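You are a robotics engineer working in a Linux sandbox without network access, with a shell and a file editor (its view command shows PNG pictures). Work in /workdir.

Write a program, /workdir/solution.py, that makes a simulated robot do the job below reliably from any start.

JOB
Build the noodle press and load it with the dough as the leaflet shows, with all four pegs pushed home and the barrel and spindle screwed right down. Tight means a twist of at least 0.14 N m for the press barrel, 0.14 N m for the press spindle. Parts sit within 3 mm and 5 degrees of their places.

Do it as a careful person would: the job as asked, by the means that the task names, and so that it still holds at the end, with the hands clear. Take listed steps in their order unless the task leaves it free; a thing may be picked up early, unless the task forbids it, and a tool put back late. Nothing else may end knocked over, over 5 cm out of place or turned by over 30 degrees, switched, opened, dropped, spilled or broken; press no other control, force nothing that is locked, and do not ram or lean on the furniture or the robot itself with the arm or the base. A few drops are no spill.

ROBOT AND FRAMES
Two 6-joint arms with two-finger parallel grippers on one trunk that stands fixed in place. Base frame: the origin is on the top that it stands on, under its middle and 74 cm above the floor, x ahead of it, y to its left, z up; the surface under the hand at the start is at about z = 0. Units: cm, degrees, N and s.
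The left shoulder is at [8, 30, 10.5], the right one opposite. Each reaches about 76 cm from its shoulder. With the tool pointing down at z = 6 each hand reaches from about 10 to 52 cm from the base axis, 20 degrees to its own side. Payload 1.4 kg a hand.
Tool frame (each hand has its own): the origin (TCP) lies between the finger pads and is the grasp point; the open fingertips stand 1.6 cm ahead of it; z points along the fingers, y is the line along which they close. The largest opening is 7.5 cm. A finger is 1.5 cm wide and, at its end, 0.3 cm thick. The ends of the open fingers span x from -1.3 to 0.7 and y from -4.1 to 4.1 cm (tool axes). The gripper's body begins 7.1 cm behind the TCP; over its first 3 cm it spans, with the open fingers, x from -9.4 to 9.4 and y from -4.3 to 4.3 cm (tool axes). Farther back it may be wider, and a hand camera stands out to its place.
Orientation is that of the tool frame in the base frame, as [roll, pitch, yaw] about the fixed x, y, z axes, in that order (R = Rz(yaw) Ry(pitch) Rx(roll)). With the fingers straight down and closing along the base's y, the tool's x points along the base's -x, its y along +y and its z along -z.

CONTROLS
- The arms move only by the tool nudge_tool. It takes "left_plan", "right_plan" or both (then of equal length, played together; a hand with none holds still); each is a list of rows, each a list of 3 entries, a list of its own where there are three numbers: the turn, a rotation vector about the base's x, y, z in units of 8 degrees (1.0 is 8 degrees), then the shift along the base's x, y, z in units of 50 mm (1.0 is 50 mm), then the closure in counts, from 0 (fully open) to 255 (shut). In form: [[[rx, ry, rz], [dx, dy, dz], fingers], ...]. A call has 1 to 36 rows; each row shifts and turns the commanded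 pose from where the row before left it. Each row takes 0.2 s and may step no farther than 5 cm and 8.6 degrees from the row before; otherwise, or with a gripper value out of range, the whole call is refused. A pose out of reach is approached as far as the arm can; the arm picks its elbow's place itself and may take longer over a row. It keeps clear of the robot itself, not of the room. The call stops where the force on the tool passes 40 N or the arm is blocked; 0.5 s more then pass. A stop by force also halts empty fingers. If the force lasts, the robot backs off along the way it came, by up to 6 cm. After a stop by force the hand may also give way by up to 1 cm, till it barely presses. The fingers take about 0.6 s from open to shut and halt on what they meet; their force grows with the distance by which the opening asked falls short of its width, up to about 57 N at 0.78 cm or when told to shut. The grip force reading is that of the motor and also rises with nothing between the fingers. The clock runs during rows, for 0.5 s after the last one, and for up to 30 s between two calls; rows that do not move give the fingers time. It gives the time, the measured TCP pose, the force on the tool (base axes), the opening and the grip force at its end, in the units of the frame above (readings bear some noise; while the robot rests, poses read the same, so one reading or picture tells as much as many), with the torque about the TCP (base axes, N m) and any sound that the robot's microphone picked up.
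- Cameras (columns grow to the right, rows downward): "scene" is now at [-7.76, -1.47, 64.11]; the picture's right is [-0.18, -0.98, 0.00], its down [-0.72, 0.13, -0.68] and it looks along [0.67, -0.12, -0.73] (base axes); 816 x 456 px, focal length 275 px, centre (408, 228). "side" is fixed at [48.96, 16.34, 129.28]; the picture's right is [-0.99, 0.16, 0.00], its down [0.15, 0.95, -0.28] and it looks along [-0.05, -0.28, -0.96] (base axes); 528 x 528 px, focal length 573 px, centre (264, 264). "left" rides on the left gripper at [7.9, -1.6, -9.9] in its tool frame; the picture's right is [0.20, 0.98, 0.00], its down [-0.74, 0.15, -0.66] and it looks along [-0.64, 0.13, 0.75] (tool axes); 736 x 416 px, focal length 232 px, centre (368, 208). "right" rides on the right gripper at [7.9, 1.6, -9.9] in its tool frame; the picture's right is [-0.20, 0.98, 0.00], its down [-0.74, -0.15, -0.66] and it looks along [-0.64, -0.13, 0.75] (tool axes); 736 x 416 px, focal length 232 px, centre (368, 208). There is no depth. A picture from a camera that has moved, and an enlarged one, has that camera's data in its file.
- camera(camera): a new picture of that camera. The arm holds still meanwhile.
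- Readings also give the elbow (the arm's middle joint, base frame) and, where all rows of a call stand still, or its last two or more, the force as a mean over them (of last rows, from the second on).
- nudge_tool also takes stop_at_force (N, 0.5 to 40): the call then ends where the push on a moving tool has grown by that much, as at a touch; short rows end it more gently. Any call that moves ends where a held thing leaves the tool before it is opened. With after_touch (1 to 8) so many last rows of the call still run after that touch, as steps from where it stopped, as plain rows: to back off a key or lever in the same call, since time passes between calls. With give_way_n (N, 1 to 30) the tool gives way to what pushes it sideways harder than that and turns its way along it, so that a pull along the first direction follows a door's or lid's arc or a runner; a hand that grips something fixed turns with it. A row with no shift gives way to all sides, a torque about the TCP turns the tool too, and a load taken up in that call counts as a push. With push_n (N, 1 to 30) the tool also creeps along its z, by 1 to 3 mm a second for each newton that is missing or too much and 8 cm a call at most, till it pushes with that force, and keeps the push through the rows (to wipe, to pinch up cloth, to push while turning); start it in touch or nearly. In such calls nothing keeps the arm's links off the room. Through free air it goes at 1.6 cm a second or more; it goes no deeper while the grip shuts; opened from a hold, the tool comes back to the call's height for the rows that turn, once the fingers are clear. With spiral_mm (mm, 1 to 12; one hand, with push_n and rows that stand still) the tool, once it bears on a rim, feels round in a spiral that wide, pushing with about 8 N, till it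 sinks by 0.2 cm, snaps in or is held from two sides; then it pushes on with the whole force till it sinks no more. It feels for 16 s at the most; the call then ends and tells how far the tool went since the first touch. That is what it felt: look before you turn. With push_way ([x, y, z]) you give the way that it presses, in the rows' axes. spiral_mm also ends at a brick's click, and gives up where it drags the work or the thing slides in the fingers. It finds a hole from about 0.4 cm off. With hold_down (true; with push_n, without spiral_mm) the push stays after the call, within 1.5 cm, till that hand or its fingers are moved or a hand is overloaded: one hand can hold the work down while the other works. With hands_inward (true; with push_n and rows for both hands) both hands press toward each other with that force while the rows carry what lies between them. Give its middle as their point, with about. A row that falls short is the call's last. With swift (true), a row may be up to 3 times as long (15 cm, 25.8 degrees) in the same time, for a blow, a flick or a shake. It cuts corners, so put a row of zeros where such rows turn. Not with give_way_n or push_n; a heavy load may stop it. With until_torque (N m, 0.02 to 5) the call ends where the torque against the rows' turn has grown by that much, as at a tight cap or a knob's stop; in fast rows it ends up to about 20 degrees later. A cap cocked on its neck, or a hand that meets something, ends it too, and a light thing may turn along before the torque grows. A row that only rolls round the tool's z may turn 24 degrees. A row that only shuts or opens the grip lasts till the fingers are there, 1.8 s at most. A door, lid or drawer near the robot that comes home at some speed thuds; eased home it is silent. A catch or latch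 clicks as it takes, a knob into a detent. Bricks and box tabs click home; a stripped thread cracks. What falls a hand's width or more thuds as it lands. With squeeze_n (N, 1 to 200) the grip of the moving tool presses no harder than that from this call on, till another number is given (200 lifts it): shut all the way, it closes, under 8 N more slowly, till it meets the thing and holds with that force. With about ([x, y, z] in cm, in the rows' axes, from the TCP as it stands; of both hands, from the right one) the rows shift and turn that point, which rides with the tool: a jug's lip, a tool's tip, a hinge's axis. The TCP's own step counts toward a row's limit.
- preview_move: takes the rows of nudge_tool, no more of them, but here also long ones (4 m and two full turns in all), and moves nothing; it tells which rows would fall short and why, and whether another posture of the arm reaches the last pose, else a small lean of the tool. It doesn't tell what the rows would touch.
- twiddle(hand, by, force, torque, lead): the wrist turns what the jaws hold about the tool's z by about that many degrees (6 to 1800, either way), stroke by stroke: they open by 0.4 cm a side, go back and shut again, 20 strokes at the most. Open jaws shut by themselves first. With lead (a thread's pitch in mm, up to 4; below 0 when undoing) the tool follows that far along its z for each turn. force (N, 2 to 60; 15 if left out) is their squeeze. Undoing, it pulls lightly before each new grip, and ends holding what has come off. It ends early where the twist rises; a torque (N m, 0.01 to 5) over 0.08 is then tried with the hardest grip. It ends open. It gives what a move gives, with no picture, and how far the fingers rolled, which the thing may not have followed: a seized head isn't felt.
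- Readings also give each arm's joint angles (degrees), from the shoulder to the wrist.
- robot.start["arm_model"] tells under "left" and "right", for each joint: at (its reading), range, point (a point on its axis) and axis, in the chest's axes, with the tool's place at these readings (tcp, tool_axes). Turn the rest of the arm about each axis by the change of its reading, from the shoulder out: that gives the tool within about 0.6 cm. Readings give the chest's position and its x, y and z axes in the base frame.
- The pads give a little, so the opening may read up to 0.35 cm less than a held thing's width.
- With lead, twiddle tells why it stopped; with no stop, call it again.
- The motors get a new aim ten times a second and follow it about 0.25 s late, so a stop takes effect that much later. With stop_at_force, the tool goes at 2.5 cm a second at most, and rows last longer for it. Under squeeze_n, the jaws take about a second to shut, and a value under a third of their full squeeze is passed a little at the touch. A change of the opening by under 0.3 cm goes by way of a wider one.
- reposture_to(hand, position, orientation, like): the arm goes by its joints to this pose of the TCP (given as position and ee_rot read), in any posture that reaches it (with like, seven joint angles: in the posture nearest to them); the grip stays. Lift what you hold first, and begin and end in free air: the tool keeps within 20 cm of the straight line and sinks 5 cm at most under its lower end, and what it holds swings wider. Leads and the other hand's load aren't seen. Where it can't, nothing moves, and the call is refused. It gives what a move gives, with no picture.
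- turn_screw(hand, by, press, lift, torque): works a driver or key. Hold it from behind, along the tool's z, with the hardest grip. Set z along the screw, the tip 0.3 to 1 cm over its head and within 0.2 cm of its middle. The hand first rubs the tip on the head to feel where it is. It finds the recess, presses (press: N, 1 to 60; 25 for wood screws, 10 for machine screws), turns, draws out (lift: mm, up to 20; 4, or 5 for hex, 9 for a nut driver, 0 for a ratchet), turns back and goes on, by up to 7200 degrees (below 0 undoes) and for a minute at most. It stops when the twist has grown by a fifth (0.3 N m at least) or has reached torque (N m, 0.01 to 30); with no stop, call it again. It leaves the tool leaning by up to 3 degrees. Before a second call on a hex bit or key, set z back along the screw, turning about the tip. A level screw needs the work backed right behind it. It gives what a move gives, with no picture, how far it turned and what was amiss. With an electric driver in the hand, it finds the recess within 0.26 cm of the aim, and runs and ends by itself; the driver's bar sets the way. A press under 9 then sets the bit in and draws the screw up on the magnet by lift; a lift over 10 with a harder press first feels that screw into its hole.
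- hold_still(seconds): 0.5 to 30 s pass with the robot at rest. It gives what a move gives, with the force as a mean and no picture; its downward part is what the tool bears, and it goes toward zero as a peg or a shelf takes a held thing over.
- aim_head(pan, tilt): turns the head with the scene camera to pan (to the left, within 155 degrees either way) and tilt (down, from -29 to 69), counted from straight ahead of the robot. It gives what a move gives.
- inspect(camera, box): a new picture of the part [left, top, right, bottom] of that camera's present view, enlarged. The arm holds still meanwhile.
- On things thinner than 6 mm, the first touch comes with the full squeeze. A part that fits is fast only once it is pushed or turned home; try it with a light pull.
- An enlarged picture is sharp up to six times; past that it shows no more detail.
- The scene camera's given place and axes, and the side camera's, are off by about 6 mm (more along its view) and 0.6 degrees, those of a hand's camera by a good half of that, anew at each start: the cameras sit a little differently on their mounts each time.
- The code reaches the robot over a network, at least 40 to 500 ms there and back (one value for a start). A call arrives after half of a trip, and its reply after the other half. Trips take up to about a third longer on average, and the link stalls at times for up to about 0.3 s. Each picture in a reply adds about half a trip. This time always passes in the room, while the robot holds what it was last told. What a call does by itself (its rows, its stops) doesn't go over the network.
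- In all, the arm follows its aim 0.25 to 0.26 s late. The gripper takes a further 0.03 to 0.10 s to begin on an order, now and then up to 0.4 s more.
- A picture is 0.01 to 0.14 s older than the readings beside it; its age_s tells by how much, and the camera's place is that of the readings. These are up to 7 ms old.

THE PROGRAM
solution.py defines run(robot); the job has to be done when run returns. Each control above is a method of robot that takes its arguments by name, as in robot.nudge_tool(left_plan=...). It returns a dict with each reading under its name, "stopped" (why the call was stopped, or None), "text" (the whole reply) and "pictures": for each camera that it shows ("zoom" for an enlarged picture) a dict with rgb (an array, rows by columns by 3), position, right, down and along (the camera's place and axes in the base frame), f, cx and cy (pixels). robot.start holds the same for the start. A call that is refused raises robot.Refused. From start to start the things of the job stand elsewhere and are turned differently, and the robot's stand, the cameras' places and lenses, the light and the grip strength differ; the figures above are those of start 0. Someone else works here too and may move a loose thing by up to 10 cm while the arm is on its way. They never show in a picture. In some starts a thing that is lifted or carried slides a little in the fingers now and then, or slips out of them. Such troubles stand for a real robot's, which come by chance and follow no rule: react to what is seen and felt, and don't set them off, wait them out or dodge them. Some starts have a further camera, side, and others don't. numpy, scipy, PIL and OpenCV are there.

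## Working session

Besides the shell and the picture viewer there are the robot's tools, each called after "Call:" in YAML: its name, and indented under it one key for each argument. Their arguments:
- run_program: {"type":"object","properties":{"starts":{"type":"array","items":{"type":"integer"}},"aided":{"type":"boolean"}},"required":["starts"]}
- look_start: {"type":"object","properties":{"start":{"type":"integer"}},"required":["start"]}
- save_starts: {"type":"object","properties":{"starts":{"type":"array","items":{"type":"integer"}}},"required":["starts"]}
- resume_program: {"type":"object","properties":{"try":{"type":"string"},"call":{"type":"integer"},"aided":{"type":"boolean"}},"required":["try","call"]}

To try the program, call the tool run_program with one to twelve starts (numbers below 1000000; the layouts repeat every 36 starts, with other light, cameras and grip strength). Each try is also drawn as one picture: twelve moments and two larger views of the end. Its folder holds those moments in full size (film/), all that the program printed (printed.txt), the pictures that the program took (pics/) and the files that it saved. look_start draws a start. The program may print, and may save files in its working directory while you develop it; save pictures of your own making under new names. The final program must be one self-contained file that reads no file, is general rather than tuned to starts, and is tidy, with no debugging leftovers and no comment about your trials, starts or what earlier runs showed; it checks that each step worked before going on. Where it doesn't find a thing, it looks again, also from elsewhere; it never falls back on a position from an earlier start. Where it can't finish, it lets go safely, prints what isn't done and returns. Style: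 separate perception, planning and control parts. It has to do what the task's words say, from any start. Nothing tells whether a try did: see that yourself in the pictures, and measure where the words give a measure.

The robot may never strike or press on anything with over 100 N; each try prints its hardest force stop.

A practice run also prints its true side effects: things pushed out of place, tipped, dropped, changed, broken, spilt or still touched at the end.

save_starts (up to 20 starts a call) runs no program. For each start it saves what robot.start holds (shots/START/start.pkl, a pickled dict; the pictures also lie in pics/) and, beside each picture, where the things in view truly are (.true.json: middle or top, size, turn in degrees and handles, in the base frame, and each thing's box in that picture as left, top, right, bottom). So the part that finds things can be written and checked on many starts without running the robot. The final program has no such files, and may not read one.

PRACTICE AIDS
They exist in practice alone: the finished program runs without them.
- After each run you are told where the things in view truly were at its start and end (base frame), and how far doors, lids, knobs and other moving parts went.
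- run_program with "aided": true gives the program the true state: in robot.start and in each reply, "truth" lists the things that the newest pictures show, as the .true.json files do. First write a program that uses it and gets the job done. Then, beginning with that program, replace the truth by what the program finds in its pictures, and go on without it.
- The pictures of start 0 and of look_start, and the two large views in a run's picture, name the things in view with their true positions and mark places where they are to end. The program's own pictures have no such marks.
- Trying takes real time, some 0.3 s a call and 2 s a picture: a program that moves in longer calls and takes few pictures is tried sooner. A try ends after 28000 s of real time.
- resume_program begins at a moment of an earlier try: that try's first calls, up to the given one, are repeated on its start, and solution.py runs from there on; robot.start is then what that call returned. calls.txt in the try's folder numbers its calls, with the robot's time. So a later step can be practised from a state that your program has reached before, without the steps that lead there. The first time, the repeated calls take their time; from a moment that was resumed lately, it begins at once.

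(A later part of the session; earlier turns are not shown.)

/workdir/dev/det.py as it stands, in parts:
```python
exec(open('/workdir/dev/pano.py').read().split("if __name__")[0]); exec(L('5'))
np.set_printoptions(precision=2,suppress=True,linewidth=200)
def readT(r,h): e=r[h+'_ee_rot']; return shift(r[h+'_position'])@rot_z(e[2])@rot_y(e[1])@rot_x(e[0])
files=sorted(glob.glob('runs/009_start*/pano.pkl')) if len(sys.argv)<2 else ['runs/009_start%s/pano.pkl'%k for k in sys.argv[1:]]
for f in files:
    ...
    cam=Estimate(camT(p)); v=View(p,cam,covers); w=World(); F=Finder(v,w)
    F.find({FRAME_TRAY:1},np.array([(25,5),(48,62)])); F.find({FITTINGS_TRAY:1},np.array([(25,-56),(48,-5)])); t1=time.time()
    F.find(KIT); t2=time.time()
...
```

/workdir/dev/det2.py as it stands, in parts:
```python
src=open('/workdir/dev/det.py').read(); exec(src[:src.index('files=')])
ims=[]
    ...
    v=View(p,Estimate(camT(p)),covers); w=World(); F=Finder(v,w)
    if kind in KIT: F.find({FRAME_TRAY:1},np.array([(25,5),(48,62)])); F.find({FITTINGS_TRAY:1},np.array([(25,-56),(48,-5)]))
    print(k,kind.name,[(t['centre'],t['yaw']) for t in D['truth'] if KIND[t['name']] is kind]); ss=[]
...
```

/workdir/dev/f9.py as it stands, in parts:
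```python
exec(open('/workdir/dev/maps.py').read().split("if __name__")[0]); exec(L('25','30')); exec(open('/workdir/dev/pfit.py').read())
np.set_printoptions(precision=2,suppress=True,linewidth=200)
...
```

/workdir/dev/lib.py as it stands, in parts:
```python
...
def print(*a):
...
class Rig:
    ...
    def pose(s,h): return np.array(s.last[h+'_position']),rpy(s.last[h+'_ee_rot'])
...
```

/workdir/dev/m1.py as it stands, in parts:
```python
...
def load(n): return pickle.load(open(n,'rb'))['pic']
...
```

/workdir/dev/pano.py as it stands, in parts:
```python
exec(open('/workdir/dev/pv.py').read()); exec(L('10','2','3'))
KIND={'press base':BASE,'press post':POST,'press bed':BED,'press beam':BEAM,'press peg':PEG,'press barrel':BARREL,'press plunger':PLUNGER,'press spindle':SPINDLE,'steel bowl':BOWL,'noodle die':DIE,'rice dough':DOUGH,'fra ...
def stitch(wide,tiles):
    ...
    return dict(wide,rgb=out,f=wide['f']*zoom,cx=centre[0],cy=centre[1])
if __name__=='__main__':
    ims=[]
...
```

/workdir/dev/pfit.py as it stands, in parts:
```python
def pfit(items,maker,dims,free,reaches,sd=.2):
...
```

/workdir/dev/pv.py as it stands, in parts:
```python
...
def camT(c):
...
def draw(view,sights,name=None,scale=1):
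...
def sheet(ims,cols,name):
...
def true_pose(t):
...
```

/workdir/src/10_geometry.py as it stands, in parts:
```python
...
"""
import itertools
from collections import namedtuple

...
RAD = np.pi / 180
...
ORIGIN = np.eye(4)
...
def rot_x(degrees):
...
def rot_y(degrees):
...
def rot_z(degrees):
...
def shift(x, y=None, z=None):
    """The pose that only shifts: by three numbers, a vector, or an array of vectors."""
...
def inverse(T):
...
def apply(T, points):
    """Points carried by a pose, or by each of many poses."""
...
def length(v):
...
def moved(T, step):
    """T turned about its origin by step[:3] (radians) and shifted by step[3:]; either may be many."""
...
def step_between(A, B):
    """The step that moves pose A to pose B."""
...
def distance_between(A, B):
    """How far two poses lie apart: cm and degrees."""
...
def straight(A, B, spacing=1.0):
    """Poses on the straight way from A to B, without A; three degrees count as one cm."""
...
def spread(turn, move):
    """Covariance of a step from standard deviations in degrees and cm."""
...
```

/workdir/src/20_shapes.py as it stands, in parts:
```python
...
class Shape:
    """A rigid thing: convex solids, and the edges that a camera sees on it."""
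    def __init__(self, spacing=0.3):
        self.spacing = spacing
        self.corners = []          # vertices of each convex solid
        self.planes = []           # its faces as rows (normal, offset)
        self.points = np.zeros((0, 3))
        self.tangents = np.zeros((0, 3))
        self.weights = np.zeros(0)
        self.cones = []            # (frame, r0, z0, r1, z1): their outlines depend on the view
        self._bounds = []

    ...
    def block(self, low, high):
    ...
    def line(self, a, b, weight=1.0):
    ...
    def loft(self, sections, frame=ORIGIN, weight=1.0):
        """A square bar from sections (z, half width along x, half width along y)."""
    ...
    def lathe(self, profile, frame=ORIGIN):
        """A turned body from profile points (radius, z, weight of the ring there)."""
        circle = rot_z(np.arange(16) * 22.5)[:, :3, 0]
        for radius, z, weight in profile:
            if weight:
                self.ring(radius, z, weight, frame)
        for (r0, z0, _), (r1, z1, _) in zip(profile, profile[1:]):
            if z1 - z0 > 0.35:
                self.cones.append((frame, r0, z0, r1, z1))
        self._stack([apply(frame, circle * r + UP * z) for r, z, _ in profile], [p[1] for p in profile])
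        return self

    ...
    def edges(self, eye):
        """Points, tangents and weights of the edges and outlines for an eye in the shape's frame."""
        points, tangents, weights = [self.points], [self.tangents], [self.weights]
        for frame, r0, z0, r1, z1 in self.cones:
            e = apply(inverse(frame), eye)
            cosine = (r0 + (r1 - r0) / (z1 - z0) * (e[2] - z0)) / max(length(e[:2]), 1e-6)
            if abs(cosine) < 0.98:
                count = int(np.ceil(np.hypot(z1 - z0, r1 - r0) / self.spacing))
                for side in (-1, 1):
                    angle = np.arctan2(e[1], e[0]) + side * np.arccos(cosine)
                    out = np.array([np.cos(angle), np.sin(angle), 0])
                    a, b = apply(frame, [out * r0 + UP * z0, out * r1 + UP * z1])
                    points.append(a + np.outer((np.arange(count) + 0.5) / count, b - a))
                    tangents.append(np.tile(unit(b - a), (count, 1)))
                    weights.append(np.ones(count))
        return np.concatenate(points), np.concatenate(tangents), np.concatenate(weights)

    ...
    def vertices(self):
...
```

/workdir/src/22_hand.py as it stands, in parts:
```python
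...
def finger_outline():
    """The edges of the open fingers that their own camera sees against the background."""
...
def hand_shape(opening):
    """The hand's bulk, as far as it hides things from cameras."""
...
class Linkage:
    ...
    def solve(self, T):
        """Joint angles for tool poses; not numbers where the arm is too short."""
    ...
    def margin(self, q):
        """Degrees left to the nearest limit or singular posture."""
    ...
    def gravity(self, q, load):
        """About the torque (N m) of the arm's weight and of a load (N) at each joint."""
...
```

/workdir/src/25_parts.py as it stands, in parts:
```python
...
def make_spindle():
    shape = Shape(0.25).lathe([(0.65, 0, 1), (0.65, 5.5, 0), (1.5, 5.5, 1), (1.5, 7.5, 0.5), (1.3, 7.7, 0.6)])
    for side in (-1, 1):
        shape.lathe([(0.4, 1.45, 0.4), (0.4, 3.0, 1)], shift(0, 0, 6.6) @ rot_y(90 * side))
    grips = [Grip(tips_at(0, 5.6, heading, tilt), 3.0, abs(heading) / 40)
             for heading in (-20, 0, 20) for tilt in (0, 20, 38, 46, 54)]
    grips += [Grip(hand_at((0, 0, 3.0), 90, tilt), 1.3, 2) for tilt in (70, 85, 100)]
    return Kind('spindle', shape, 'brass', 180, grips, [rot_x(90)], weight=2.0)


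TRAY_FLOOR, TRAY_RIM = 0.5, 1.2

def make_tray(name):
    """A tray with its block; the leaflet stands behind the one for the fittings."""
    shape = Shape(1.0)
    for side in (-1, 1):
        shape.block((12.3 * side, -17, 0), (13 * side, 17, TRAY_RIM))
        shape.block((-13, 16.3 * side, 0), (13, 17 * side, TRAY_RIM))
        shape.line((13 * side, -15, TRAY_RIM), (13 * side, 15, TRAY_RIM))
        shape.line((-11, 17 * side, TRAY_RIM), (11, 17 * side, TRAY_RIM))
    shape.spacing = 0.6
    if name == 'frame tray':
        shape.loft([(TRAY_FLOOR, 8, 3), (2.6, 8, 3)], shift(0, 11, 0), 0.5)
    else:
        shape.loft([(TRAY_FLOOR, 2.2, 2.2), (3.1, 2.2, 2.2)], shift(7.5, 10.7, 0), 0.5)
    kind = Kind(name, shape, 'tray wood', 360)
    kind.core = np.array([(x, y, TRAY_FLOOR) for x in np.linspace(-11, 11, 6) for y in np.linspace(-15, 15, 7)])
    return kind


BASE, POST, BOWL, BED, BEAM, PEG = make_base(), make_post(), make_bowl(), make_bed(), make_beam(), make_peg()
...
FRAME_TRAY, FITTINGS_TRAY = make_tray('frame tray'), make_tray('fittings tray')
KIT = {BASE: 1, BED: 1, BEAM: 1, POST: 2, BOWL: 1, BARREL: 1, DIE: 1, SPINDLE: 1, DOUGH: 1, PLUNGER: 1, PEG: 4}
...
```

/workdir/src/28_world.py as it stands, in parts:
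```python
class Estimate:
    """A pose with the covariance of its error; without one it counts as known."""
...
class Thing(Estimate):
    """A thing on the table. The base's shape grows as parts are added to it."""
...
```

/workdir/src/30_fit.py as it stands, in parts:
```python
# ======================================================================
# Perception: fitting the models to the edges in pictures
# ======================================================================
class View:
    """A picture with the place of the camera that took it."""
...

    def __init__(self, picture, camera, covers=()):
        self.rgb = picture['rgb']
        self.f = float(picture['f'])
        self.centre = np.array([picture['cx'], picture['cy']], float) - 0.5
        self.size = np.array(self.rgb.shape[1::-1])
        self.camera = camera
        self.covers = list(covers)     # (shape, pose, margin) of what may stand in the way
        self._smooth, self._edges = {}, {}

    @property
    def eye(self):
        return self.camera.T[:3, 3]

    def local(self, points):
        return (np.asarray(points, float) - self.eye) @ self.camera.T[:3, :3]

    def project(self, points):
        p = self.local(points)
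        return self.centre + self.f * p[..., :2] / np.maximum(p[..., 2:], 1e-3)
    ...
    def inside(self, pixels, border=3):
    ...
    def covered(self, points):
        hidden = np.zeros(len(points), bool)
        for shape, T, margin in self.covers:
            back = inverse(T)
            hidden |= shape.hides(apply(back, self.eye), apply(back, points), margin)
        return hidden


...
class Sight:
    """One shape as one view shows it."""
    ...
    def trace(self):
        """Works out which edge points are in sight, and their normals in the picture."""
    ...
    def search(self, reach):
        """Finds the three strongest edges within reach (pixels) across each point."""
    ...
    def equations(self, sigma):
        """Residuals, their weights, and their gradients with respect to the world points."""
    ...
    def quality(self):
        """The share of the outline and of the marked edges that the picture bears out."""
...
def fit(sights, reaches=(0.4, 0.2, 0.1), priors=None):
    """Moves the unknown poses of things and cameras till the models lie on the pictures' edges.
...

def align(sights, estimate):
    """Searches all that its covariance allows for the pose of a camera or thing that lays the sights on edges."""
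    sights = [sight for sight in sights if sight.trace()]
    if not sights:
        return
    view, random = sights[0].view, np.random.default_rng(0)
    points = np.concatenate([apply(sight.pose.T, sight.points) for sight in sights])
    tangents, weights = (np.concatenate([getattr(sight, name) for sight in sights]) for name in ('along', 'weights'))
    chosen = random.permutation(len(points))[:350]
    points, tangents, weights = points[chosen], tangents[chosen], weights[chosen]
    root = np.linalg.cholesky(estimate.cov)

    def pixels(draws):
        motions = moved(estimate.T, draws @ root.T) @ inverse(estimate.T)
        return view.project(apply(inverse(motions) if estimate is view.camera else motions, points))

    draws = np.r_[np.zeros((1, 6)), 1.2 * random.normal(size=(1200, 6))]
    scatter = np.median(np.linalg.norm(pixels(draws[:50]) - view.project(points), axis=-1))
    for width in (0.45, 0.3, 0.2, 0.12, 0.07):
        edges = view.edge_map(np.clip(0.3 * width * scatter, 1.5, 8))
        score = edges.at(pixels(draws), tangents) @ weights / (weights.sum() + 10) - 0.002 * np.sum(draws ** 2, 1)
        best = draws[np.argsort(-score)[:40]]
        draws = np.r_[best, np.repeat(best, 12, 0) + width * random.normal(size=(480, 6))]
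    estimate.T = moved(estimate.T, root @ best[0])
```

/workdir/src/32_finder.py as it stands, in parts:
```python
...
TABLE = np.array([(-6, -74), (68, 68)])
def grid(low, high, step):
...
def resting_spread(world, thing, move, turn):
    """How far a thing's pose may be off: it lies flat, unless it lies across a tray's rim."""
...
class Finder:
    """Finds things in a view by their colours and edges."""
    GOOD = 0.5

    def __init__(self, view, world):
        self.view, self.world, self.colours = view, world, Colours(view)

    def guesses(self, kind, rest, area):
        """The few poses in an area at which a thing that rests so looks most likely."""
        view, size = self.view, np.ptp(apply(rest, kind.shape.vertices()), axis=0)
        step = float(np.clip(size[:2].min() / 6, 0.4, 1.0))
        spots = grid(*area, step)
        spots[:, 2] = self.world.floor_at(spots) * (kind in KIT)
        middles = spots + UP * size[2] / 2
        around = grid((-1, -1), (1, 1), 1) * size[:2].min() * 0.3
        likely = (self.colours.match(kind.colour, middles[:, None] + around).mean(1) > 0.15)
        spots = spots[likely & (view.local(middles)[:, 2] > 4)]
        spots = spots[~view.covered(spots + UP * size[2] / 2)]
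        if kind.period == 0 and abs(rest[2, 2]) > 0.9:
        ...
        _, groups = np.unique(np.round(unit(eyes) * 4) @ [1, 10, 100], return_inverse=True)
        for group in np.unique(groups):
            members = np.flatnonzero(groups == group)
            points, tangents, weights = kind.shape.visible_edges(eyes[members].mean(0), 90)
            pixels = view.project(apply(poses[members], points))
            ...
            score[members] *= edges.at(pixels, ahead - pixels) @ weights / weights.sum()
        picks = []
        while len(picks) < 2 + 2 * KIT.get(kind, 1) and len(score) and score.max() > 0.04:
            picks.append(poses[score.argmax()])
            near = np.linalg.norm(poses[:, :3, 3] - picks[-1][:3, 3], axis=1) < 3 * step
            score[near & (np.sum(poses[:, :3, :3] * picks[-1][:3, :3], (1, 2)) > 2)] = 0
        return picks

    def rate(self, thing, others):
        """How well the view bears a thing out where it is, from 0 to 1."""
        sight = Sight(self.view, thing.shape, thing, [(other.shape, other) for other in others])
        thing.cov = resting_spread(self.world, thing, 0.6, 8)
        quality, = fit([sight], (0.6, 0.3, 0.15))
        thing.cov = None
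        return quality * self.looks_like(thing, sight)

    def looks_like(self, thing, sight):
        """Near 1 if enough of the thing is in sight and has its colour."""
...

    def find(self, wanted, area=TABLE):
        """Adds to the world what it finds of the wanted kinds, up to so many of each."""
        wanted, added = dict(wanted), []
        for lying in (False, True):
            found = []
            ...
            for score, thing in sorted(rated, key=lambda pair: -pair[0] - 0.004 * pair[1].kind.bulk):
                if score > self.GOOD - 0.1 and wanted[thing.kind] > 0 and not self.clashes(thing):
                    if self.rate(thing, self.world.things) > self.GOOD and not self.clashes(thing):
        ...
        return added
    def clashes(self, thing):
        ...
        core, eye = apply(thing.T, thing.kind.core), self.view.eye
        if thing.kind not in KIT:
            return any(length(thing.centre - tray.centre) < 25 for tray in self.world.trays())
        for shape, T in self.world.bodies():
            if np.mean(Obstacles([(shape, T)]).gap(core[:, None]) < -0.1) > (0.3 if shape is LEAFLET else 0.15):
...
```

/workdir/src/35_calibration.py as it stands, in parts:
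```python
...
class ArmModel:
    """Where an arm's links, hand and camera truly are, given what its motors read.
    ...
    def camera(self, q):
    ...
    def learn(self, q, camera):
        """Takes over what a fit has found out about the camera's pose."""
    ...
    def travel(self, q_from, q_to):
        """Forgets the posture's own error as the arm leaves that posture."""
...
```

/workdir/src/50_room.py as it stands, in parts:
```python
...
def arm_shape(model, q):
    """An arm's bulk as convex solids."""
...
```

View /workdir/pics/a.png

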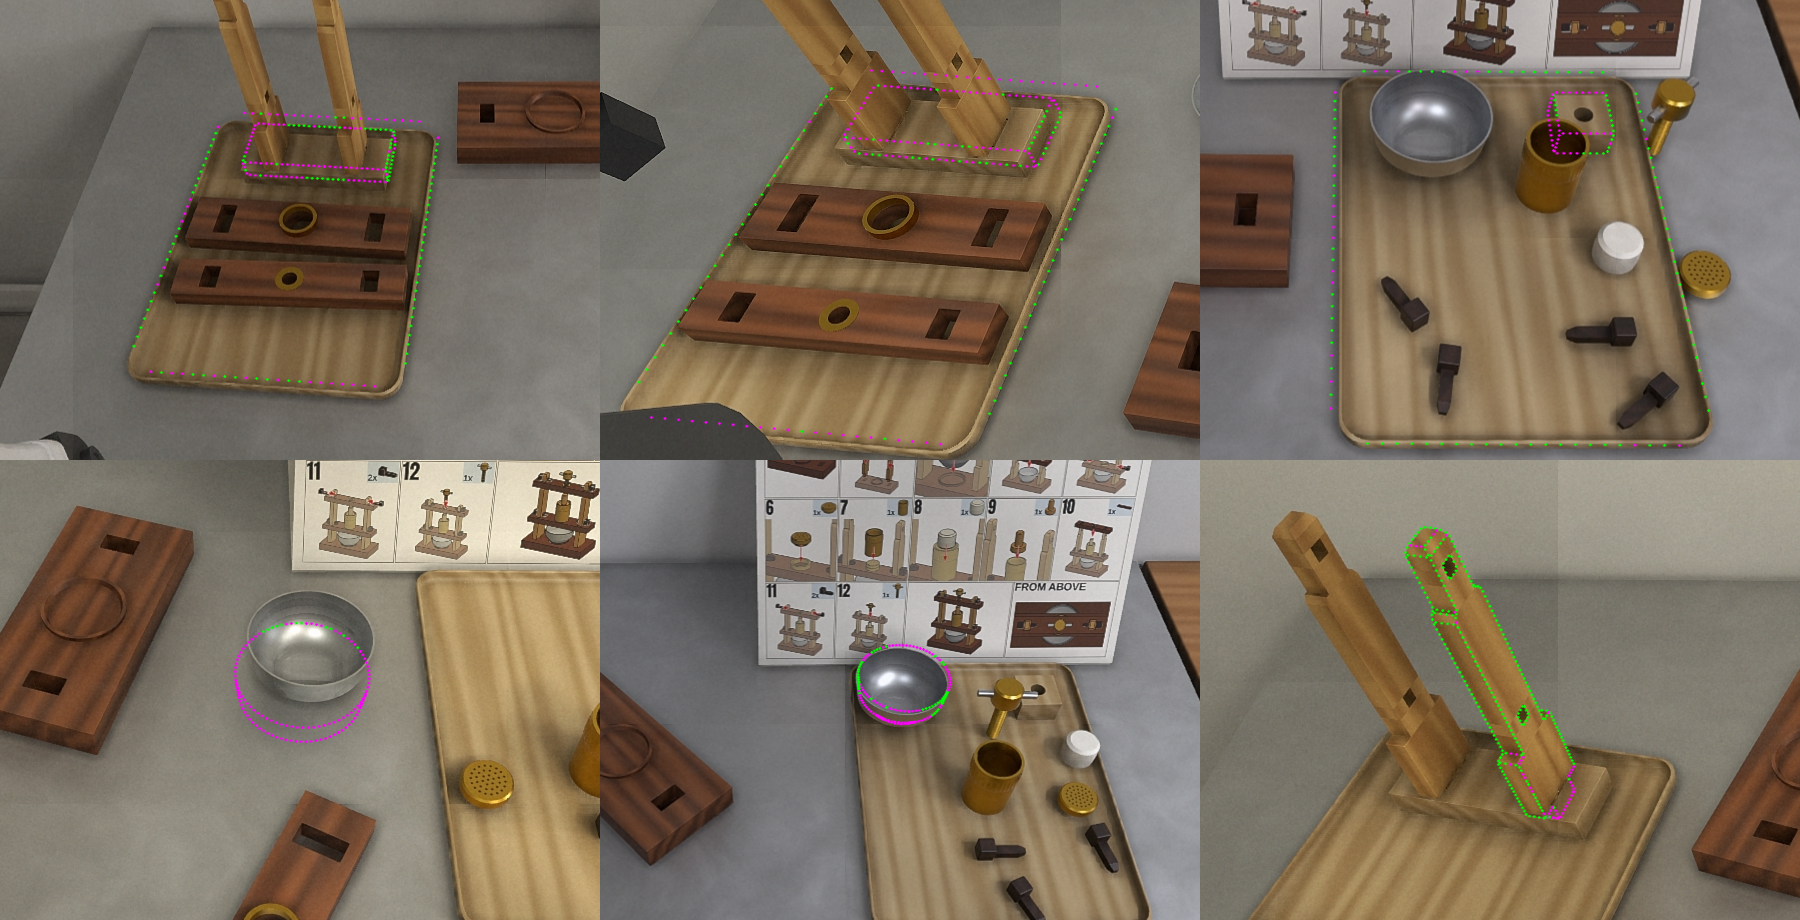

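```bash
cd /workdir && cat > dev/t4.py <<'E'
exec(open('/workdir/dev/pano.py').read().split("if __name__")[0]); exec(open('/workdir/dev/pfit.py').read())
_tr=Sight.trace
def tr(self):
    n=_tr(self); P=self.shape.edges(apply(inverse(self.pose.T),self.view.eye))[0]
    from scipy.spatial import cKDTree
    self.kept=cKDTree(P).query(self.points)[1] if n else []; return n
Sight.trace=tr
def maker(d):
    out={}
    for name in ('frame tray','fittings tray'):
        s=Shape(1.0)
        for side in (-1,1):
            s.block((12*side,-16,0),(d['bx']*side-side*.05,16,d['h']-.3)); s.block((-12,16*side,0),(12,d['by']*side-side*.05,d['h']-.3))
            s.line((d['x']*side,-14.9,d['h']),(d['x']*side,14.9,d['h'])); s.line((-10.9,d['y']*side,d['h']),(10.9,d['y']*side,d['h']))
            s.line((d['bx']*side,-14.9,0.05),(d['bx']*side,14.9,0.05)); s.line((-10.9,d['by']*side,0.05),(10.9,d['by']*side,0.05))
        s.spacing=.77
        if name=='frame tray': s.loft([(.5,d['fx'],d['fy']),(d['fz'],d['fx'],d['fy'])],shift(0,d['fo'],0),.5)
        else: s.loft([(.5,d['g'],d['g']),(d['gz'],d['g'],d['g'])],shift(d['gx'],d['gy'],0),.5)
        out[name]=s
    return out
items=[]; V=[]
for f in sorted(glob.glob('runs/009_start*/pano.pkl')):
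    D=pickle.load(open(f,'rb')); p=stitch(D['wide'],D['tiles']); cam=Estimate(camT(p),spread(.7,.7)); v=View(p,cam)
    th=[Thing(KIND[t['name']],true_pose(t)) for t in D['truth'] if t['tilt']<2]; parts=[t for t in th if t.kind in KIT]
    fit([Sight(v,t.shape,t,[(o.shape,o) for o in th if o is not t]) for t in parts],(1.5,.8,.4,.2)); cam.cov=None
    v.covers=[(t.shape,t.T,.2) for t in parts]
    for t in th:
        if t.kind not in KIT: t.cov=spread((.01,.01,.4),(.05,.05,.005)); items.append((v,t.kind.name,t))
d=dict(x=12.7,y=16.7,h=1.2,bx=12.6,by=16.6,fx=8,fy=3,fz=2.6,fo=11,g=2.2,gz=3.1,gx=7.5,gy=10.7)
d,ss=pfit(items,maker,d,list(d),(.5,.3,.15),sd=.4)
ims=[]
for s in ss[:4]:
    s.trace(); s.search(2.5); s.equations(1.); print(s.quality()); v=s.view; u=v.project(s.pose.centre).astype(int); im=draw(v,[s]); u=np.clip(u,[300,230],v.size-[300,230]); ims.append(cv2.resize(im[u[1]-230:u[1]+230,u[0]-300:u[0]+300],None,fx=1.4,fy=1.4))
sheet(ims,2,'pics/a.png')
E
export OMP_NUM_THREADS=1; python dev/t4.py
```

```text
x=12.872(6) y=16.855(9) h=1.320(18) bx=12.709(9) by=16.401(13) fx=7.975(14) fy=3.001(23) fz=2.623(30) fo=10.978(28) g=2.189(11) gz=3.075(42) gx=7.535(20) gy=10.992(32)
0.8146609055544614
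0.8629537944645896
0.804300235927879
0.7892302987984996
```

View /workdir/pics/a.png

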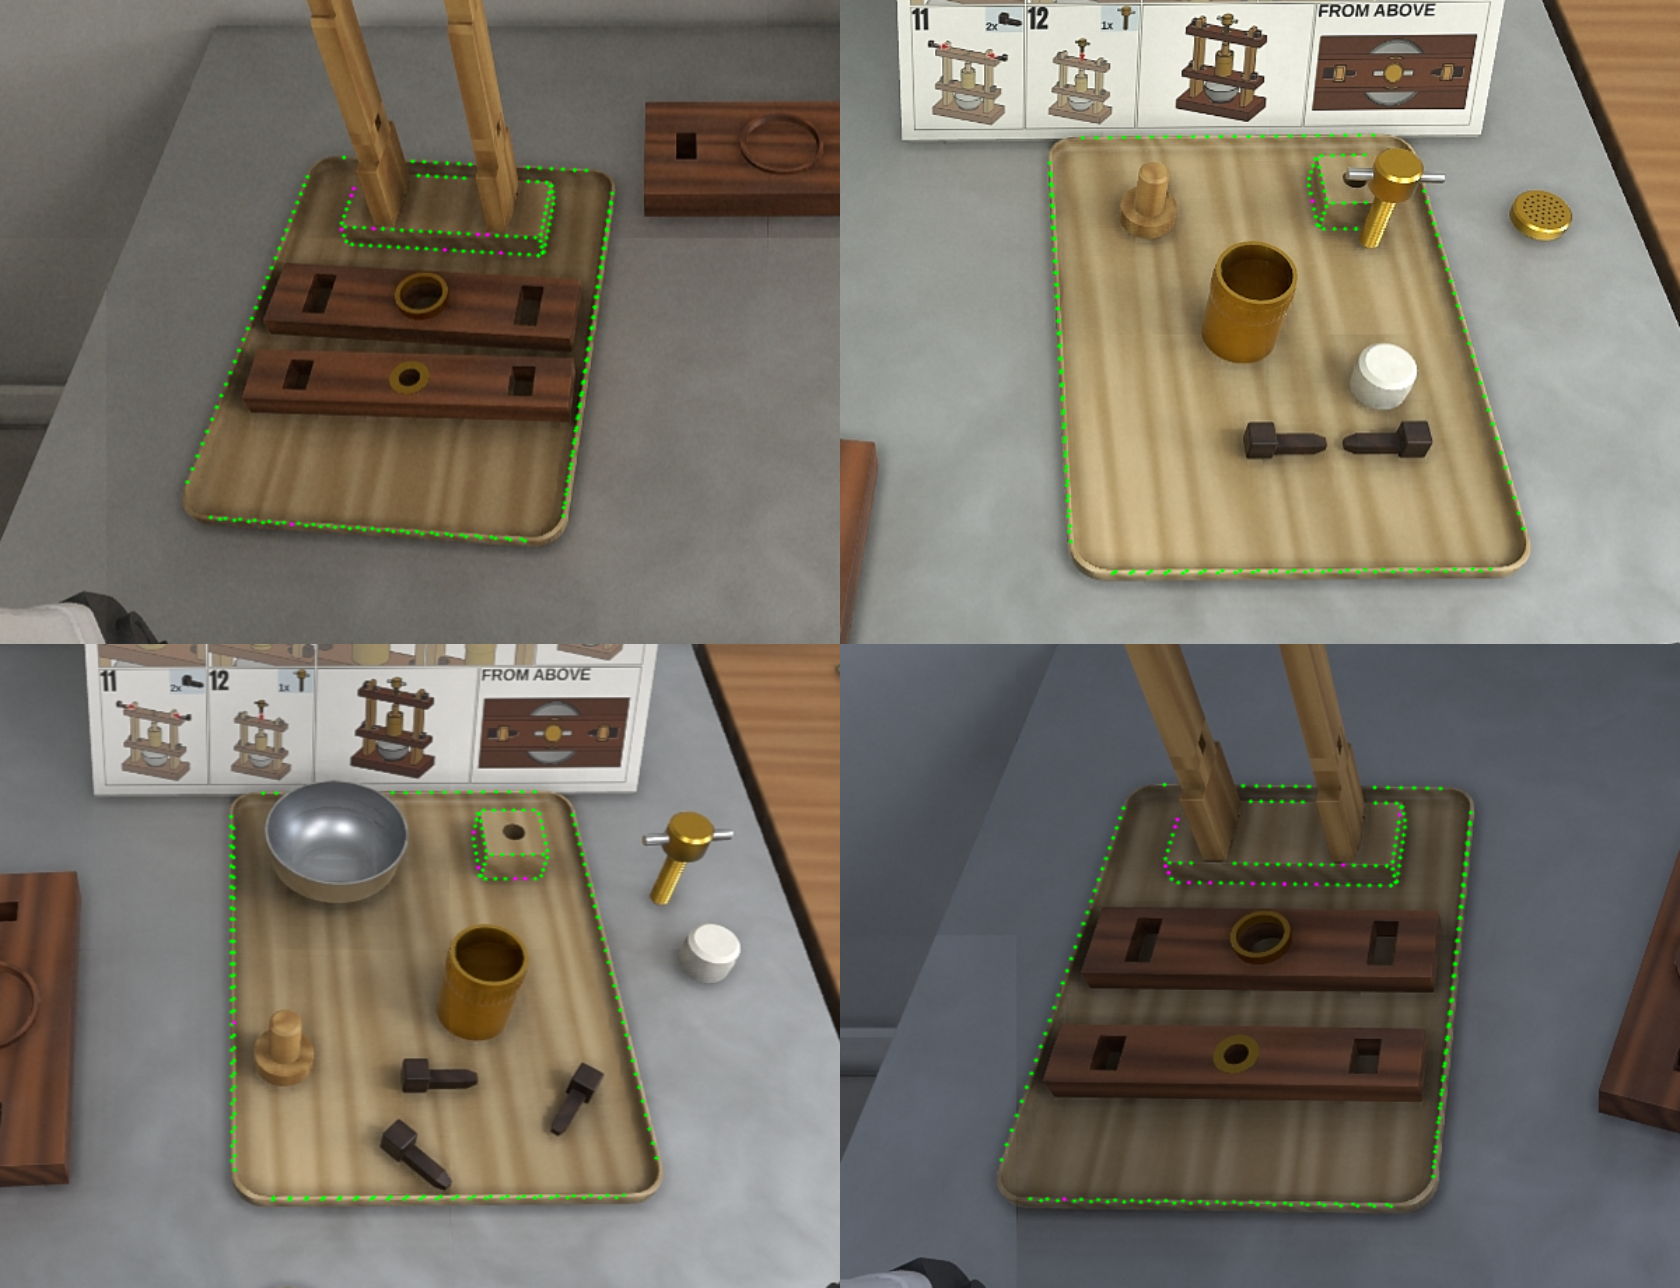

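```bash
cd /workdir && python - <<'E'
s=open('src/25_parts.py').read()
old=s[s.index("    for side in (-1, 1):\n        shape.block((12.3"):s.index("    shape.spacing = 0.6")]
new='''    for side in (-1, 1):
        shape.block((12.3 * side, -16.7, 0), (12.72 * side, 16.7, TRAY_RIM - 0.1))
        shape.block((-12.7, 16.3 * side, 0), (12.7, 16.72 * side, TRAY_RIM - 0.1))
        for x, y, z in ((12.88, 16.87, TRAY_RIM), (12.75, 16.78, 0.05)):
            shape.line((x * side, -15, z), (x * side, 15, z), 1.5)
            shape.line((-11, y * side, z), (11, y * side, z), 1.5)
'''
s=s.replace(old,new).replace("TRAY_FLOOR, TRAY_RIM = 0.5, 1.2","TRAY_FLOOR, TRAY_RIM = 0.5, 1.3").replace("shift(7.5, 10.7, 0)","shift(7.5, 11, 0)")
s=s.replace("""    for side in (-1, 1):
        shape.lathe([(0.4, 1.45, 0.4)""","""    shape.spacing = 0.12
    for side in (-1, 1):
        shape.lathe([(0.4, 1.45, 0.4)""")
s=s.replace("""        shape.lathe([(0.4, 1.45, 0.4), (0.4, 3.0, 1)], shift(0, 0, 6.6) @ rot_y(90 * side))
""","""        shape.lathe([(0.4, 1.45, 0.4), (0.4, 3.0, 1)], shift(0, 0, 6.6) @ rot_y(90 * side))
""")
open('src/25_parts.py','w').write(s)
s=open('src/20_shapes.py').read()
s=s.replace("(frame, r0, z0, r1, z1): their","(frame, r0, z0, r1, z1, spacing): their").replace("self.cones.append((frame, r0, z0, r1, z1))","self.cones.append((frame, r0, z0, r1, z1, self.spacing))")
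s=s.replace("for frame, r0, z0, r1, z1 in self.cones","for frame, r0, z0, r1, z1, spacing in self.cones").replace("r1 - r0) / self.spacing))","r1 - r0) / spacing))")
open('src/20_shapes.py','w').write(s)
s=open('src/32_finder.py').read()
s=s.replace('''        thing.cov = resting_spread(self.world, thing, 0.6, 8)
        quality, = fit([sight], (0.6, 0.3, 0.15))
''','''        thing.cov = resting_spread(self.world, thing, 0.5, min(25, 150 / thing.kind.bulk))
        align([sight], thing, 300)
        quality, = fit([sight], (0.35, 0.15))
''')
s=s.replace('''    def find(self, wanted, area=TABLE):''','''    def find_trays(self):
        """Finds both trays, and from them how high and how level the camera truly is."""
        trays = [Thing(kind, T) for kind, ys in ((FRAME_TRAY, (5, 66)), (FITTINGS_TRAY, (-60, -5)))
                 for T in self.guesses(kind, ORIGIN, np.c_[(24, 50), ys])[:1]]
        for tray in trays:
            tray.cov = resting_spread(self.world, tray, 3, 8)
        self.view.camera.cov = spread(0.7, 0.7)
        qualities = fit([Sight(self.view, tray.shape, tray) for tray in trays], (1.2, 0.8, 0.5, 0.3, 0.15))
        self.view.camera.cov = None
        self.world.things += [Thing(tray.kind, tray.T) for tray, quality in zip(trays, qualities) if quality > 0.4]

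    def find(self, wanted, area=TABLE):''')
s=s.replace('''        if thing.kind not in KIT:
            return any(length(thing.centre - tray.centre) < 25 for tray in self.world.trays())
''','')
s=s.replace("step = float(np.clip(size[:2].min() / 6, 0.4, 1.0))","step = float(np.clip(size[:2].min() / 8, 0.4, 0.7)) if kind in KIT else 1.0")
s=s.replace('''        picks = []
        while len(picks) < 2 + 2 * KIT.get(kind, 1)''','''        picks = []
        if kind is POST and rest is ORIGIN:
            picks = [tray.T @ shift(x, 11, 0.6) for tray in self.world.all(FRAME_TRAY) for x in (-4.5, 4.5)]
        while len(picks) < 2 + 2 * KIT.get(kind, 1)''')
open('src/32_finder.py','w').write(s)
s=open('src/30_fit.py').read()
s=s.replace("def align(sights, estimate):","def align(sights, estimate, count=1200):")
s=s.replace("size=(1200, 6))","size=(count, 6))").replace("best = draws[np.argsort(-score)[:40]]","best = draws[np.argsort(-score)[:count // 30]]").replace("size=(480, 6))","size=(12 * len(best), 6))")
open('src/30_fit.py','w').write(s)
s=open('dev/det.py').read()
s=s.replace("F.find({FRAME_TRAY:1},np.array([(25,5),(48,62)])); F.find({FITTINGS_TRAY:1},np.array([(25,-56),(48,-5)]));","F.find_trays();")
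open('dev/det.py','w').write(s)
s=open('dev/det2.py').read()
s=s.replace("F.find({FRAME_TRAY:1},np.array([(25,5),(48,62)])); F.find({FITTINGS_TRAY:1},np.array([(25,-56),(48,-5)]))","F.find_trays()")
open('dev/det2.py','w').write(s)
E
export OMP_NUM_THREADS=1; python dev/det.py
```

```text
start0/ t 0.5 6.6 n 15 minscore 0.64 frame tray res med 0.09 max 0.24 spindle [] ['MISS press peg [14.5, -35.8, 0.9]', 'MISS press peg [12.8, -56.0, 0.9]'] []
start1/ t 0.5 6.1 n 17 minscore 0.64 frame tray res med 0.04 max 0.13 bowl [] [] []
start11 t 0.5 6.2 n 17 minscore 0.64 post res med 0.06 max 0.19 post [] [] []
start13 t 0.5 6.6 n 15 minscore 0.11 die res med 0.07 max 0.15 frame tray [] ['MISS press peg [10.1, -44.9, 0.9]', 'MISS press peg [15.0, -63.8, 0.9]'] []
start17 t 0.5 7.4 n 16 minscore 0.66 frame tray res med 0.16 max 1.67 spindle [('spindle', 1, 87)] ['MISS press peg [14.5, -58.2, 0.9]'] []
start19 t 0.5 6.2 n 17 minscore 0.69 frame tray res med 0.12 max 0.19 post [] [] []
start2/ t 0.4 6.9 n 15 minscore 0.52 spindle res med 0.14 max 1.35 spindle [('spindle', -3, 73)] ['MISS press peg [18.3, -53.2, 0.9]', 'MISS press peg [2.8, -50.1, 0.9]'] []
start21 t 0.5 6.5 n 17 minscore 0.61 frame tray res med 0.06 max 0.18 bowl [] [] []
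start3/ t 0.5 6.4 n 17 minscore 0.67 frame tray res med 0.05 max 0.19 spindle [] [] []
start4/ t 0.6 6.3 n 17 minscore 0.70 frame tray res med 0.09 max 0.22 plunger [] [] []
start7/ t 0.4 6.9 n 17 minscore 0.59 frame tray res med 0.09 max 0.61 spindle [('spindle', 24, 1)] [] []
start9/ t 0.4 6.0 n 17 minscore 0.64 frame tray res med 0.11 max 0.31 post [] [] []
```

```bash
cd /workdir && python - <<'E'
s=open('src/32_finder.py').read()
old=s[s.index("    def rate(self, thing, others):"):s.index("    def looks_like")]
new='''    def rate(self, thing, others):
        """Lays a thing on the view's edges, and tells how well the view bears it out, from 0 to 1."""
        sight = Sight(self.view, thing.shape, thing, [(other.shape, other) for other in others])
        doubt = resting_spread(self.world, thing, 0.5, 50 if thing.kind is SPINDLE else min(25, 150 / thing.kind.bulk))
        quality = locate([sight], thing, doubt, doubt, (0.35, 0.15))
        return quality * self.looks_like(thing, sight)

'''
s=s.replace(old,new).replace("    GOOD = 0.5\n","").replace("for lying in (False, True):","for lying, good in ((False, 0.54), (True, 0.6)):").replace("self.GOOD","good")
open('src/32_finder.py','w').write(s)
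s=open('src/30_fit.py').read()
s+='''

def locate(sights, estimate, doubt, wide_doubt, reaches, good=0.74):
    """Fits one thing to its sights; where that fits badly, a wider search may do better. Gives the quality."""
    start, results = estimate.T, []
    for wide in (False, True):
        estimate.T, estimate.cov = start, wide_doubt if wide else doubt
        if wide:
            align(sights[-1:], estimate, 400)
        results.append((fit(sights, reaches, {estimate: start})[-1] - 0.02 * wide, estimate.T))
        if results[-1][0] > good:
            break
    quality, estimate.T = max(results, key=lambda result: result[0])
    estimate.cov = None
    fit(sights, reaches[-1:])
    return quality
'''
old=s[s.index("    def __init__(self, picture, camera, covers=()):"):s.index("        self._smooth, self._edges")]
new='''    def __init__(self, picture, camera, covers=(), riders=()):
        self.rgb = picture['rgb']
        self.f = float(picture['f'])
        self.centre = np.array([picture['cx'], picture['cy']], float) - 0.5
        self.size = np.array(self.rgb.shape[1::-1])
        self.camera = camera
        self.covers = list(covers)     # (shape, pose, margin) of what may stand in the way
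        self.riders = list(riders)     # the same for what rides with the camera, in its frame
'''
s=s.replace(old,new)
s=s.replace("        for shape, T, margin in self.covers:\n","        for shape, T, margin in self.covers + [(shape, self.camera.T @ T, m) for shape, T, m in self.riders]:\n")
open('src/30_fit.py','w').write(s)
E
cat > src/40_eyes.py <<'E'


# ======================================================================
# Perception: looking with the robot's cameras
# ======================================================================

def camera_pose(picture):
    T = shift(picture['position'])
    T[:3, :3] = Rotation.from_matrix(np.c_[picture['right'], picture['down'], picture['along']]).as_matrix()
    return T


def stitch(wide, tiles, zoom):
    """One large picture from a wide one and enlarged parts of it."""
    size = tuple(np.round(np.array(wide['rgb'].shape[1::-1]) * zoom).astype(int))
    rgb = cv2.resize(wide['rgb'], size, interpolation=cv2.INTER_CUBIC)
    cx, cy, f = wide['cx'] * zoom, wide['cy'] * zoom, wide['f'] * zoom
    for tile in tiles:
        k = tile['f'] / f
        M = np.array([[k, 0, tile['cx'] - 0.5 - k * (cx - 0.5)], [0, k, tile['cy'] - 0.5 - k * (cy - 0.5)]])
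        cv2.warpAffine(tile['rgb'], M, size, rgb, cv2.INTER_LINEAR | cv2.WARP_INVERSE_MAP, cv2.BORDER_TRANSPARENT)
    return {'rgb': rgb, 'f': f, 'cx': cx, 'cy': cy}


class Eyes:
    """Keeps the world and the arms' models up to date with what the cameras show."""
    SEEN = 0.45

    def __init__(self, robot, world, arms):
        self.robot, self.world, self.arms = robot, world, arms
        self.scene = None      # the scene camera; the head stays where it is, so its pose is learnt once

    def picture(self, camera):
        return self.robot.camera(camera=camera)['pictures'][camera]

    def enlarged(self, camera, view, low, high):
        """An enlarged picture that takes in these corners (pixels) of a camera's view."""
        size = view.size * np.clip(np.max((high - low) / view.size), 0.2, 1.0)
        corner = np.clip((low + high - size) / 2, 0, view.size - size)
        box = [int(round(value)) for value in np.r_[corner, corner + size]]
        return self.robot.inspect(camera=camera, box=box)['pictures']['zoom']

    def arm_covers(self, without=None):
        covers = [(arm_shape(arm.model, arm.q), ORIGIN, 0.4) for arm in self.arms if arm is not without]
        return covers + [(ARM_FEET, ORIGIN, 0.3)]

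    def survey(self, area=TABLE):
        """A sharp view of an area of the table by the scene camera."""
        wide = self.picture('scene')
        self.scene = self.scene or Estimate(camera_pose(wide))
        view = View(wide, self.scene)
        pixels = view.project(np.r_[grid(*area, 2.0), [(52, np.clip(y, *area[:, 1]), 26) for y in (0, 60)]])
        low, high = np.clip([pixels.min(0), pixels.max(0)], 0, view.size)
        zoom = 8 / 3
        tile = view.size / zoom
        xs, ys = (np.linspace(a, max(a, b - t), int(np.ceil((b - a) / t))) for a, b, t in zip(low, high, tile))
        tiles = [self.enlarged('scene', view, np.array(corner), corner + tile) for corner in itertools.product(xs, ys)]
        return View(stitch(wide, tiles, zoom), self.scene, self.arm_covers())

    def sights(self, view, estimates):
        """A sight for each thing whose middle is in view; estimates maps things to their poses."""
        pairs = [(thing.shape, estimate) for thing, estimate in estimates.items()]
        sights = {}
        for thing, estimate in estimates.items():
            points = apply(estimate.T, thing.shape.vertices())
            if np.any(view.inside(view.project(points), -150) & (view.local(points)[:, 2] > 3)):
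                sights[thing] = Sight(view, thing.shape, estimate, [pair for pair in pairs if pair[1] is not estimate])
        return sights

    def map_table(self, view):
        """Finds trays and parts, and settles the scene camera's pose by all of them together."""
        finder = Finder(view, self.world)
        finder.find_trays()
        finder.find(KIT)
        for thing in self.world.things:
            thing.cov = resting_spread(self.world, thing, 2, 8)
        self.scene.cov = spread(0.3, 0.3)
        fit(list(self.sights(view, {thing: thing for thing in self.world.things}).values()))
        for estimate in self.world.things + [self.scene]:
            estimate.cov = None

    def calibrate_fingers(self, arm):
        """Learns how the hand camera sits from its picture of the open fingers."""
        mount = Estimate(arm.model.mount, spread(0.3, 0.3))
        sight = Sight(View(self.picture(arm.side), mount), finger_outline(), Estimate(ORIGIN))
        align([sight], mount)
        quality, = fit([sight], (0.3, 0.15, 0.1), {mount: arm.model.mount})
        if quality > self.SEEN:
            arm.model.mount = mount.T
        return quality > self.SEEN

    def hand_views(self, arm, focus=None):
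        """The hand camera's view, and an enlarged one of the points of focus."""
        camera, back = arm.model.camera(arm.q), inverse(arm.model.mount)
        riders = [(hand_shape(arm.opening), back, 0.12)]
        views = [View(self.picture(arm.side), camera, self.arm_covers(arm), riders)]
        if focus is not None:
            pixels = views[0].project(focus)
            picture = self.enlarged(arm.side, views[0], pixels.min(0) - 25, pixels.max(0) + 25)
            views.append(View(picture, camera, views[0].covers, riders))
        return views

    def measure_held(self, arm, views):
        """Corrects where the held part sits in the hand; gives how well the views show it."""
        held, to_tool = arm.held, inverse(arm.tool)
        covers = [(thing.shape, to_tool @ thing.T, 0.1) for thing in self.world.things]
        sights = [Sight(view.seen_from(Estimate(arm.model.mount), covers), held.shape, held) for view in views]
        quality = locate(sights, held, spread((1, 3, 1), (0.25, 0.06, 0.25)), spread((3, 12, 5), (0.7, 0.15, 0.7)),
                         (0.35, 0.18, 0.09), 0.62)
        for view in views:
            view.riders.append((held.shape, inverse(arm.model.mount) @ held.T, 0.1))
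        return quality

    def place_camera(self, arm, views, loose=()):
        """Fits the hand camera to the known things, and teaches the arm's model; loose things don't count."""
        camera = views[0].camera
        start, doubt = camera.T, camera.cov
        best = None
        for wide in (False, True):
            estimates = {thing: Estimate(thing.T, resting_spread(self.world, thing, *((1.0, 8) if thing in loose
                                                                                     else (0.2, 0.7))))
                         for thing in self.world.things}
            by_view = [self.sights(view, estimates) for view in views]
            camera.T, camera.cov = start, 4 * doubt
            if wide:
                align(list(by_view[0].values()), camera)
            camera.cov = doubt
            sights = [sight for sights in by_view for sight in sights.values()]
            fit(sights, (0.5, 0.25, 0.1), {camera: start})
            weight = sum(sight.weights.sum() for sight in sights)
            quality = sum(sight.weights @ sight.support for sight in sights) / (weight + 10)
            if best is None or quality > best[0]:
                best = quality, camera.T, camera.cov, estimates, by_view
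            if quality > 0.62:
                break
        quality, camera.T, camera.cov, estimates, by_view = best
        if quality > 0.35:
            arm.model.learn(arm.q, camera)
        else:
            camera.T = start
        camera.cov = None
        return quality, estimates

    def measure(self, thing, views, doubt, wide_doubt):
        """Corrects a thing's pose if the views show it; gives how well they do."""
        estimate = Estimate(thing.T)
        others = [(other.shape, other) for other in self.world.things if other is not thing]
        sights = [Sight(view, thing.shape, estimate, others) for view in views]
        quality = locate(sights, estimate, doubt, wide_doubt, (0.4, 0.2, 0.09), 0.66)
        if quality > self.SEEN:
            thing.T = estimate.T
        return quality

    def look(self, arm, thing=None, focus=None):
        """Looks with a hand's camera, at a thing if one is given; tells whether all that matters was seen."""
        views = self.hand_views(arm, focus)
        held = self.measure_held(arm, views) if arm.held else 1.0
        quality, estimates = self.place_camera(arm, views, [thing])
        if thing:
            before, thing.T = thing.T, estimates[thing].T
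            turn = 45 if thing.kind is SPINDLE else min(15, 80 / thing.kind.bulk)
            quality = self.measure(thing, views, resting_spread(self.world, thing, 0.4, 3),
                                   resting_spread(self.world, thing, 0.8, turn))
            if quality <= self.SEEN:
                thing.T = before
        self.views = views
        return quality > self.SEEN and held > 0.3
E
python - <<'E'
s=open('/workdir/src/30_fit.py').read()
s=s.replace('''    @property
    def eye(self):''','''    def seen_from(self, camera, covers):
        """The same picture in another frame."""
        other = copy.copy(self)
        other.camera, other.covers, other.riders = camera, covers, list(self.riders)
        return other

    @property
    def eye(self):''')
open('/workdir/src/30_fit.py','w').write(s)
s=open('/workdir/src/10_geometry.py').read()
open('/workdir/src/10_geometry.py','w').write(s.replace("import itertools\n","import copy\nimport itertools\n"))
E
cat > src/60_arm.py <<'E'


# ======================================================================
# Control: one arm
# ======================================================================

class Mishap(Exception):
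    """Something went otherwise than planned; a new look and another try may mend it."""


class Arm:
    """Moves an arm to true poses, making up for the lag of its joints."""
    ROW = np.array([3.8, 6.5, 12.0])      # cm, degrees of the tool and degrees of a joint in a row at full pace
    GIVE = np.array([0.7, 0.7, 0.7, 5.0, 5.0, 5.0])      # degrees that a joint gives for each N m

    def __init__(self, robot, side):
        self.robot, self.side, self.model = robot, side, ArmModel(side)
        self.linkage = self.model.linkage
        self.q = None
        self.read(robot.start)
        self.command = self.linkage.tool(self.q)
        self.aim = self.q                   # the posture last asked for
        self.sense = np.zeros(6)            # the way that each joint last turned
        self.friction = np.array([0.22, 0.3, 0.25, 0.4, 0.27, 0.27])
        self.trim = np.zeros(6)
        self.fingers = 0
        self.held = None                    # a thing whose pose is given in the tool's frame

    def read(self, reply):
        roll, pitch, yaw = reply[self.side + '_ee_rot']
        q = self.linkage.solve(shift(reply[self.side + '_position']) @ rot_z(yaw) @ rot_y(pitch) @ rot_x(roll))
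        if not np.isfinite(q).all():
            q = np.delete(reply[self.side + '_joint angles'], 2)
        if self.q is not None:
            self.model.travel(self.q, q)
        self.q, self.opening = q, reply[self.side + '_opening']

    @property
    def tool(self):
        return self.model.tool(self.q)

    def carry(self, thing):
        self.held = thing
        self.model.load = thing.kind.weight if thing else 0.0

    def droop(self, q):
        return self.GIVE * (self.linkage.gravity(q, self.model.load) - self.linkage.gravity(q, 0.0))

    def send(self, commands, **options):
        """Plays commanded poses, one to a row; gives why it was stopped, if it was."""
        for k in range(0, len(commands), 36):
            some = commands[k:k + 36]
            steps = step_between(np.r_[self.command[None], some[:-1]], some)
            rows = [[(step[:3] / (8 * RAD)).tolist(), (step[3:] / 5).tolist(), self.fingers] for step in steps]
            reply = self.robot.nudge_tool(**{self.side + '_plan': rows}, **options)
            self.read(reply)
            self.command = some[-1]
            if reply['stopped']:
                self.aim, self.trim, self.sense = self.q, np.zeros(6), np.zeros(6)
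                self.command = self.linkage.tool(self.q - self.droop(self.q))
                return reply['stopped']
        return None

    def timed(self, postures, pace):
        """Postures for rows along a chain of postures, starting and ending gently."""
        fine = np.concatenate([np.linspace(a, b, int(np.abs(b - a).max() / 2) + 1, endpoint=False)
                               for a, b in zip(postures, postures[1:])] + [postures[-1:]])
        tools = self.linkage.tool(fine)
        steps = step_between(tools[:-1], tools[1:])
        sizes = np.c_[np.linalg.norm(steps[:, 3:], axis=1), np.linalg.norm(steps[:, :3], axis=1) / RAD,
                      np.abs(np.diff(fine, axis=0)).max(1)]
        clock = np.r_[0, np.cumsum((sizes / self.ROW).max(1) / pace + 1e-9)]
        for count in itertools.count(1):
            speeds = np.minimum(1, np.minimum(np.arange(1, count + 1), np.arange(count, 0, -1)) / 3.5)
            if speeds.sum() >= clock[-1]:
                times = np.cumsum(speeds) * clock[-1] / speeds.sum()
                return np.stack([np.interp(times, clock, column) for column in fine.T], 1)

    def follow(self, postures, pace=1.0, free=True, **options):
        """Goes through postures. free says that the move ends touching nothing, so that its lag tells something."""
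        start = self.aim
        rows = self.timed(np.r_[start[None], postures], pace)
        lags, anchor = [], start
        for q in rows:
            turned = np.abs(q - anchor) > 0.07
            self.sense = np.where(turned, np.sign(q - anchor), self.sense)
            anchor = np.where(turned, q, anchor)
            lags.append(self.friction * self.sense + self.trim * np.exp(-(length(q - start) / 25) ** 2))
        self.trim = lags[-1] - self.friction * self.sense
        self.aim = rows[-1]
        commands = self.linkage.tool(rows + lags - self.droop(rows))
        stopped = self.send(self.within_rows(np.r_[commands, commands[-1:]]), **options)
        if free and not stopped:
            miss, far = self.aim - self.q, np.abs(self.aim - start) > 2
            lesson = np.clip(0.2 * miss * self.sense, -0.06, 0.06) * far
            self.friction = np.clip(self.friction + lesson, 0.08, 0.9)
            self.trim = np.clip(self.trim + 0.85 * miss - lesson * self.sense, -3, 3)
        return stopped

    def within_rows(self, commands):
        """The commands, with poses put between those that lie too far apart for one row."""
        chain = np.r_[self.command[None], commands]
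        steps = step_between(chain[:-1], chain[1:])
        counts = np.maximum(np.linalg.norm(steps[:, 3:], axis=1) / 4.9, np.linalg.norm(steps[:, :3], axis=1) / RAD / 8.4)
        return np.concatenate([moved(T, np.outer(np.arange(1, n + 1) / n, step))
                               for T, step, n in zip(chain, steps, counts.astype(int) + 1)])

    def trace(self, poses, pace=0.4, free=True, **options):
        """Moves the tool through true poses."""
        postures = self.model.solve(poses)
        if np.any(self.linkage.margin(postures) < -3):
            raise Mishap('a pose is out of reach')
        return self.follow(postures, pace, free, **options)

    def slide(self, T, pace=0.4, free=True, **options):
        """Moves the tool straight to a true pose."""
        return self.trace(straight(self.model.tool(self.aim), T), pace, free, **options)

    def settle(self, T, tolerance=0.07, tries=3):
        """Slides to a pose in free air, and corrects what the joints' friction leaves over."""
        for _ in range(tries):
            stopped = self.slide(T)
            if stopped:
                raise Mishap(stopped)
            move, turn = distance_between(self.tool, T)
            if move < tolerance and turn < 10 * tolerance:
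                break

    def set_opening(self, opening):
        """The fingers take this opening during the next move."""
        self.fingers = int(round(255 * (1 - min(opening, OPEN) / OPEN)))

    def open(self, opening):
        self.set_opening(opening)
        self.send(np.array([self.command] * 2))

    def shut(self, squeeze):
        self.fingers = 255
        for _ in range(4):
            before = self.opening
            self.send(np.array([self.command] * 3), squeeze_n=squeeze)
            if squeeze > 8 or abs(self.opening - before) < 0.05:
                break
E
export OMP_NUM_THREADS=1; python dev/det.py 13 2 7 17
```

```text
start13 t 0.6 7.1 n 15 minscore 0.63 frame tray res med 0.05 max 0.15 spindle [] ['MISS press peg [10.1, -44.9, 0.9]', 'MISS press peg [15.0, -63.8, 0.9]'] []
start2/ t 0.5 7.7 n 14 minscore 0.73 frame tray res med 0.05 max 0.11 frame tray [] ['MISS press peg [18.3, -53.2, 0.9]', 'MISS press peg [2.8, -50.1, 0.9]', 'MISS press spindle [40.6, -66.2, 3.9]'] []
start7/ t 0.5 7.1 n 17 minscore 0.59 frame tray res med 0.08 max 0.28 spindle [('spindle', 24, 0)] [] []
start17 t 0.5 7.6 n 16 minscore 0.66 frame tray res med 0.16 max 1.64 spindle [('spindle', 1, 87)] ['MISS press peg [14.5, -58.2, 0.9]'] []
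```

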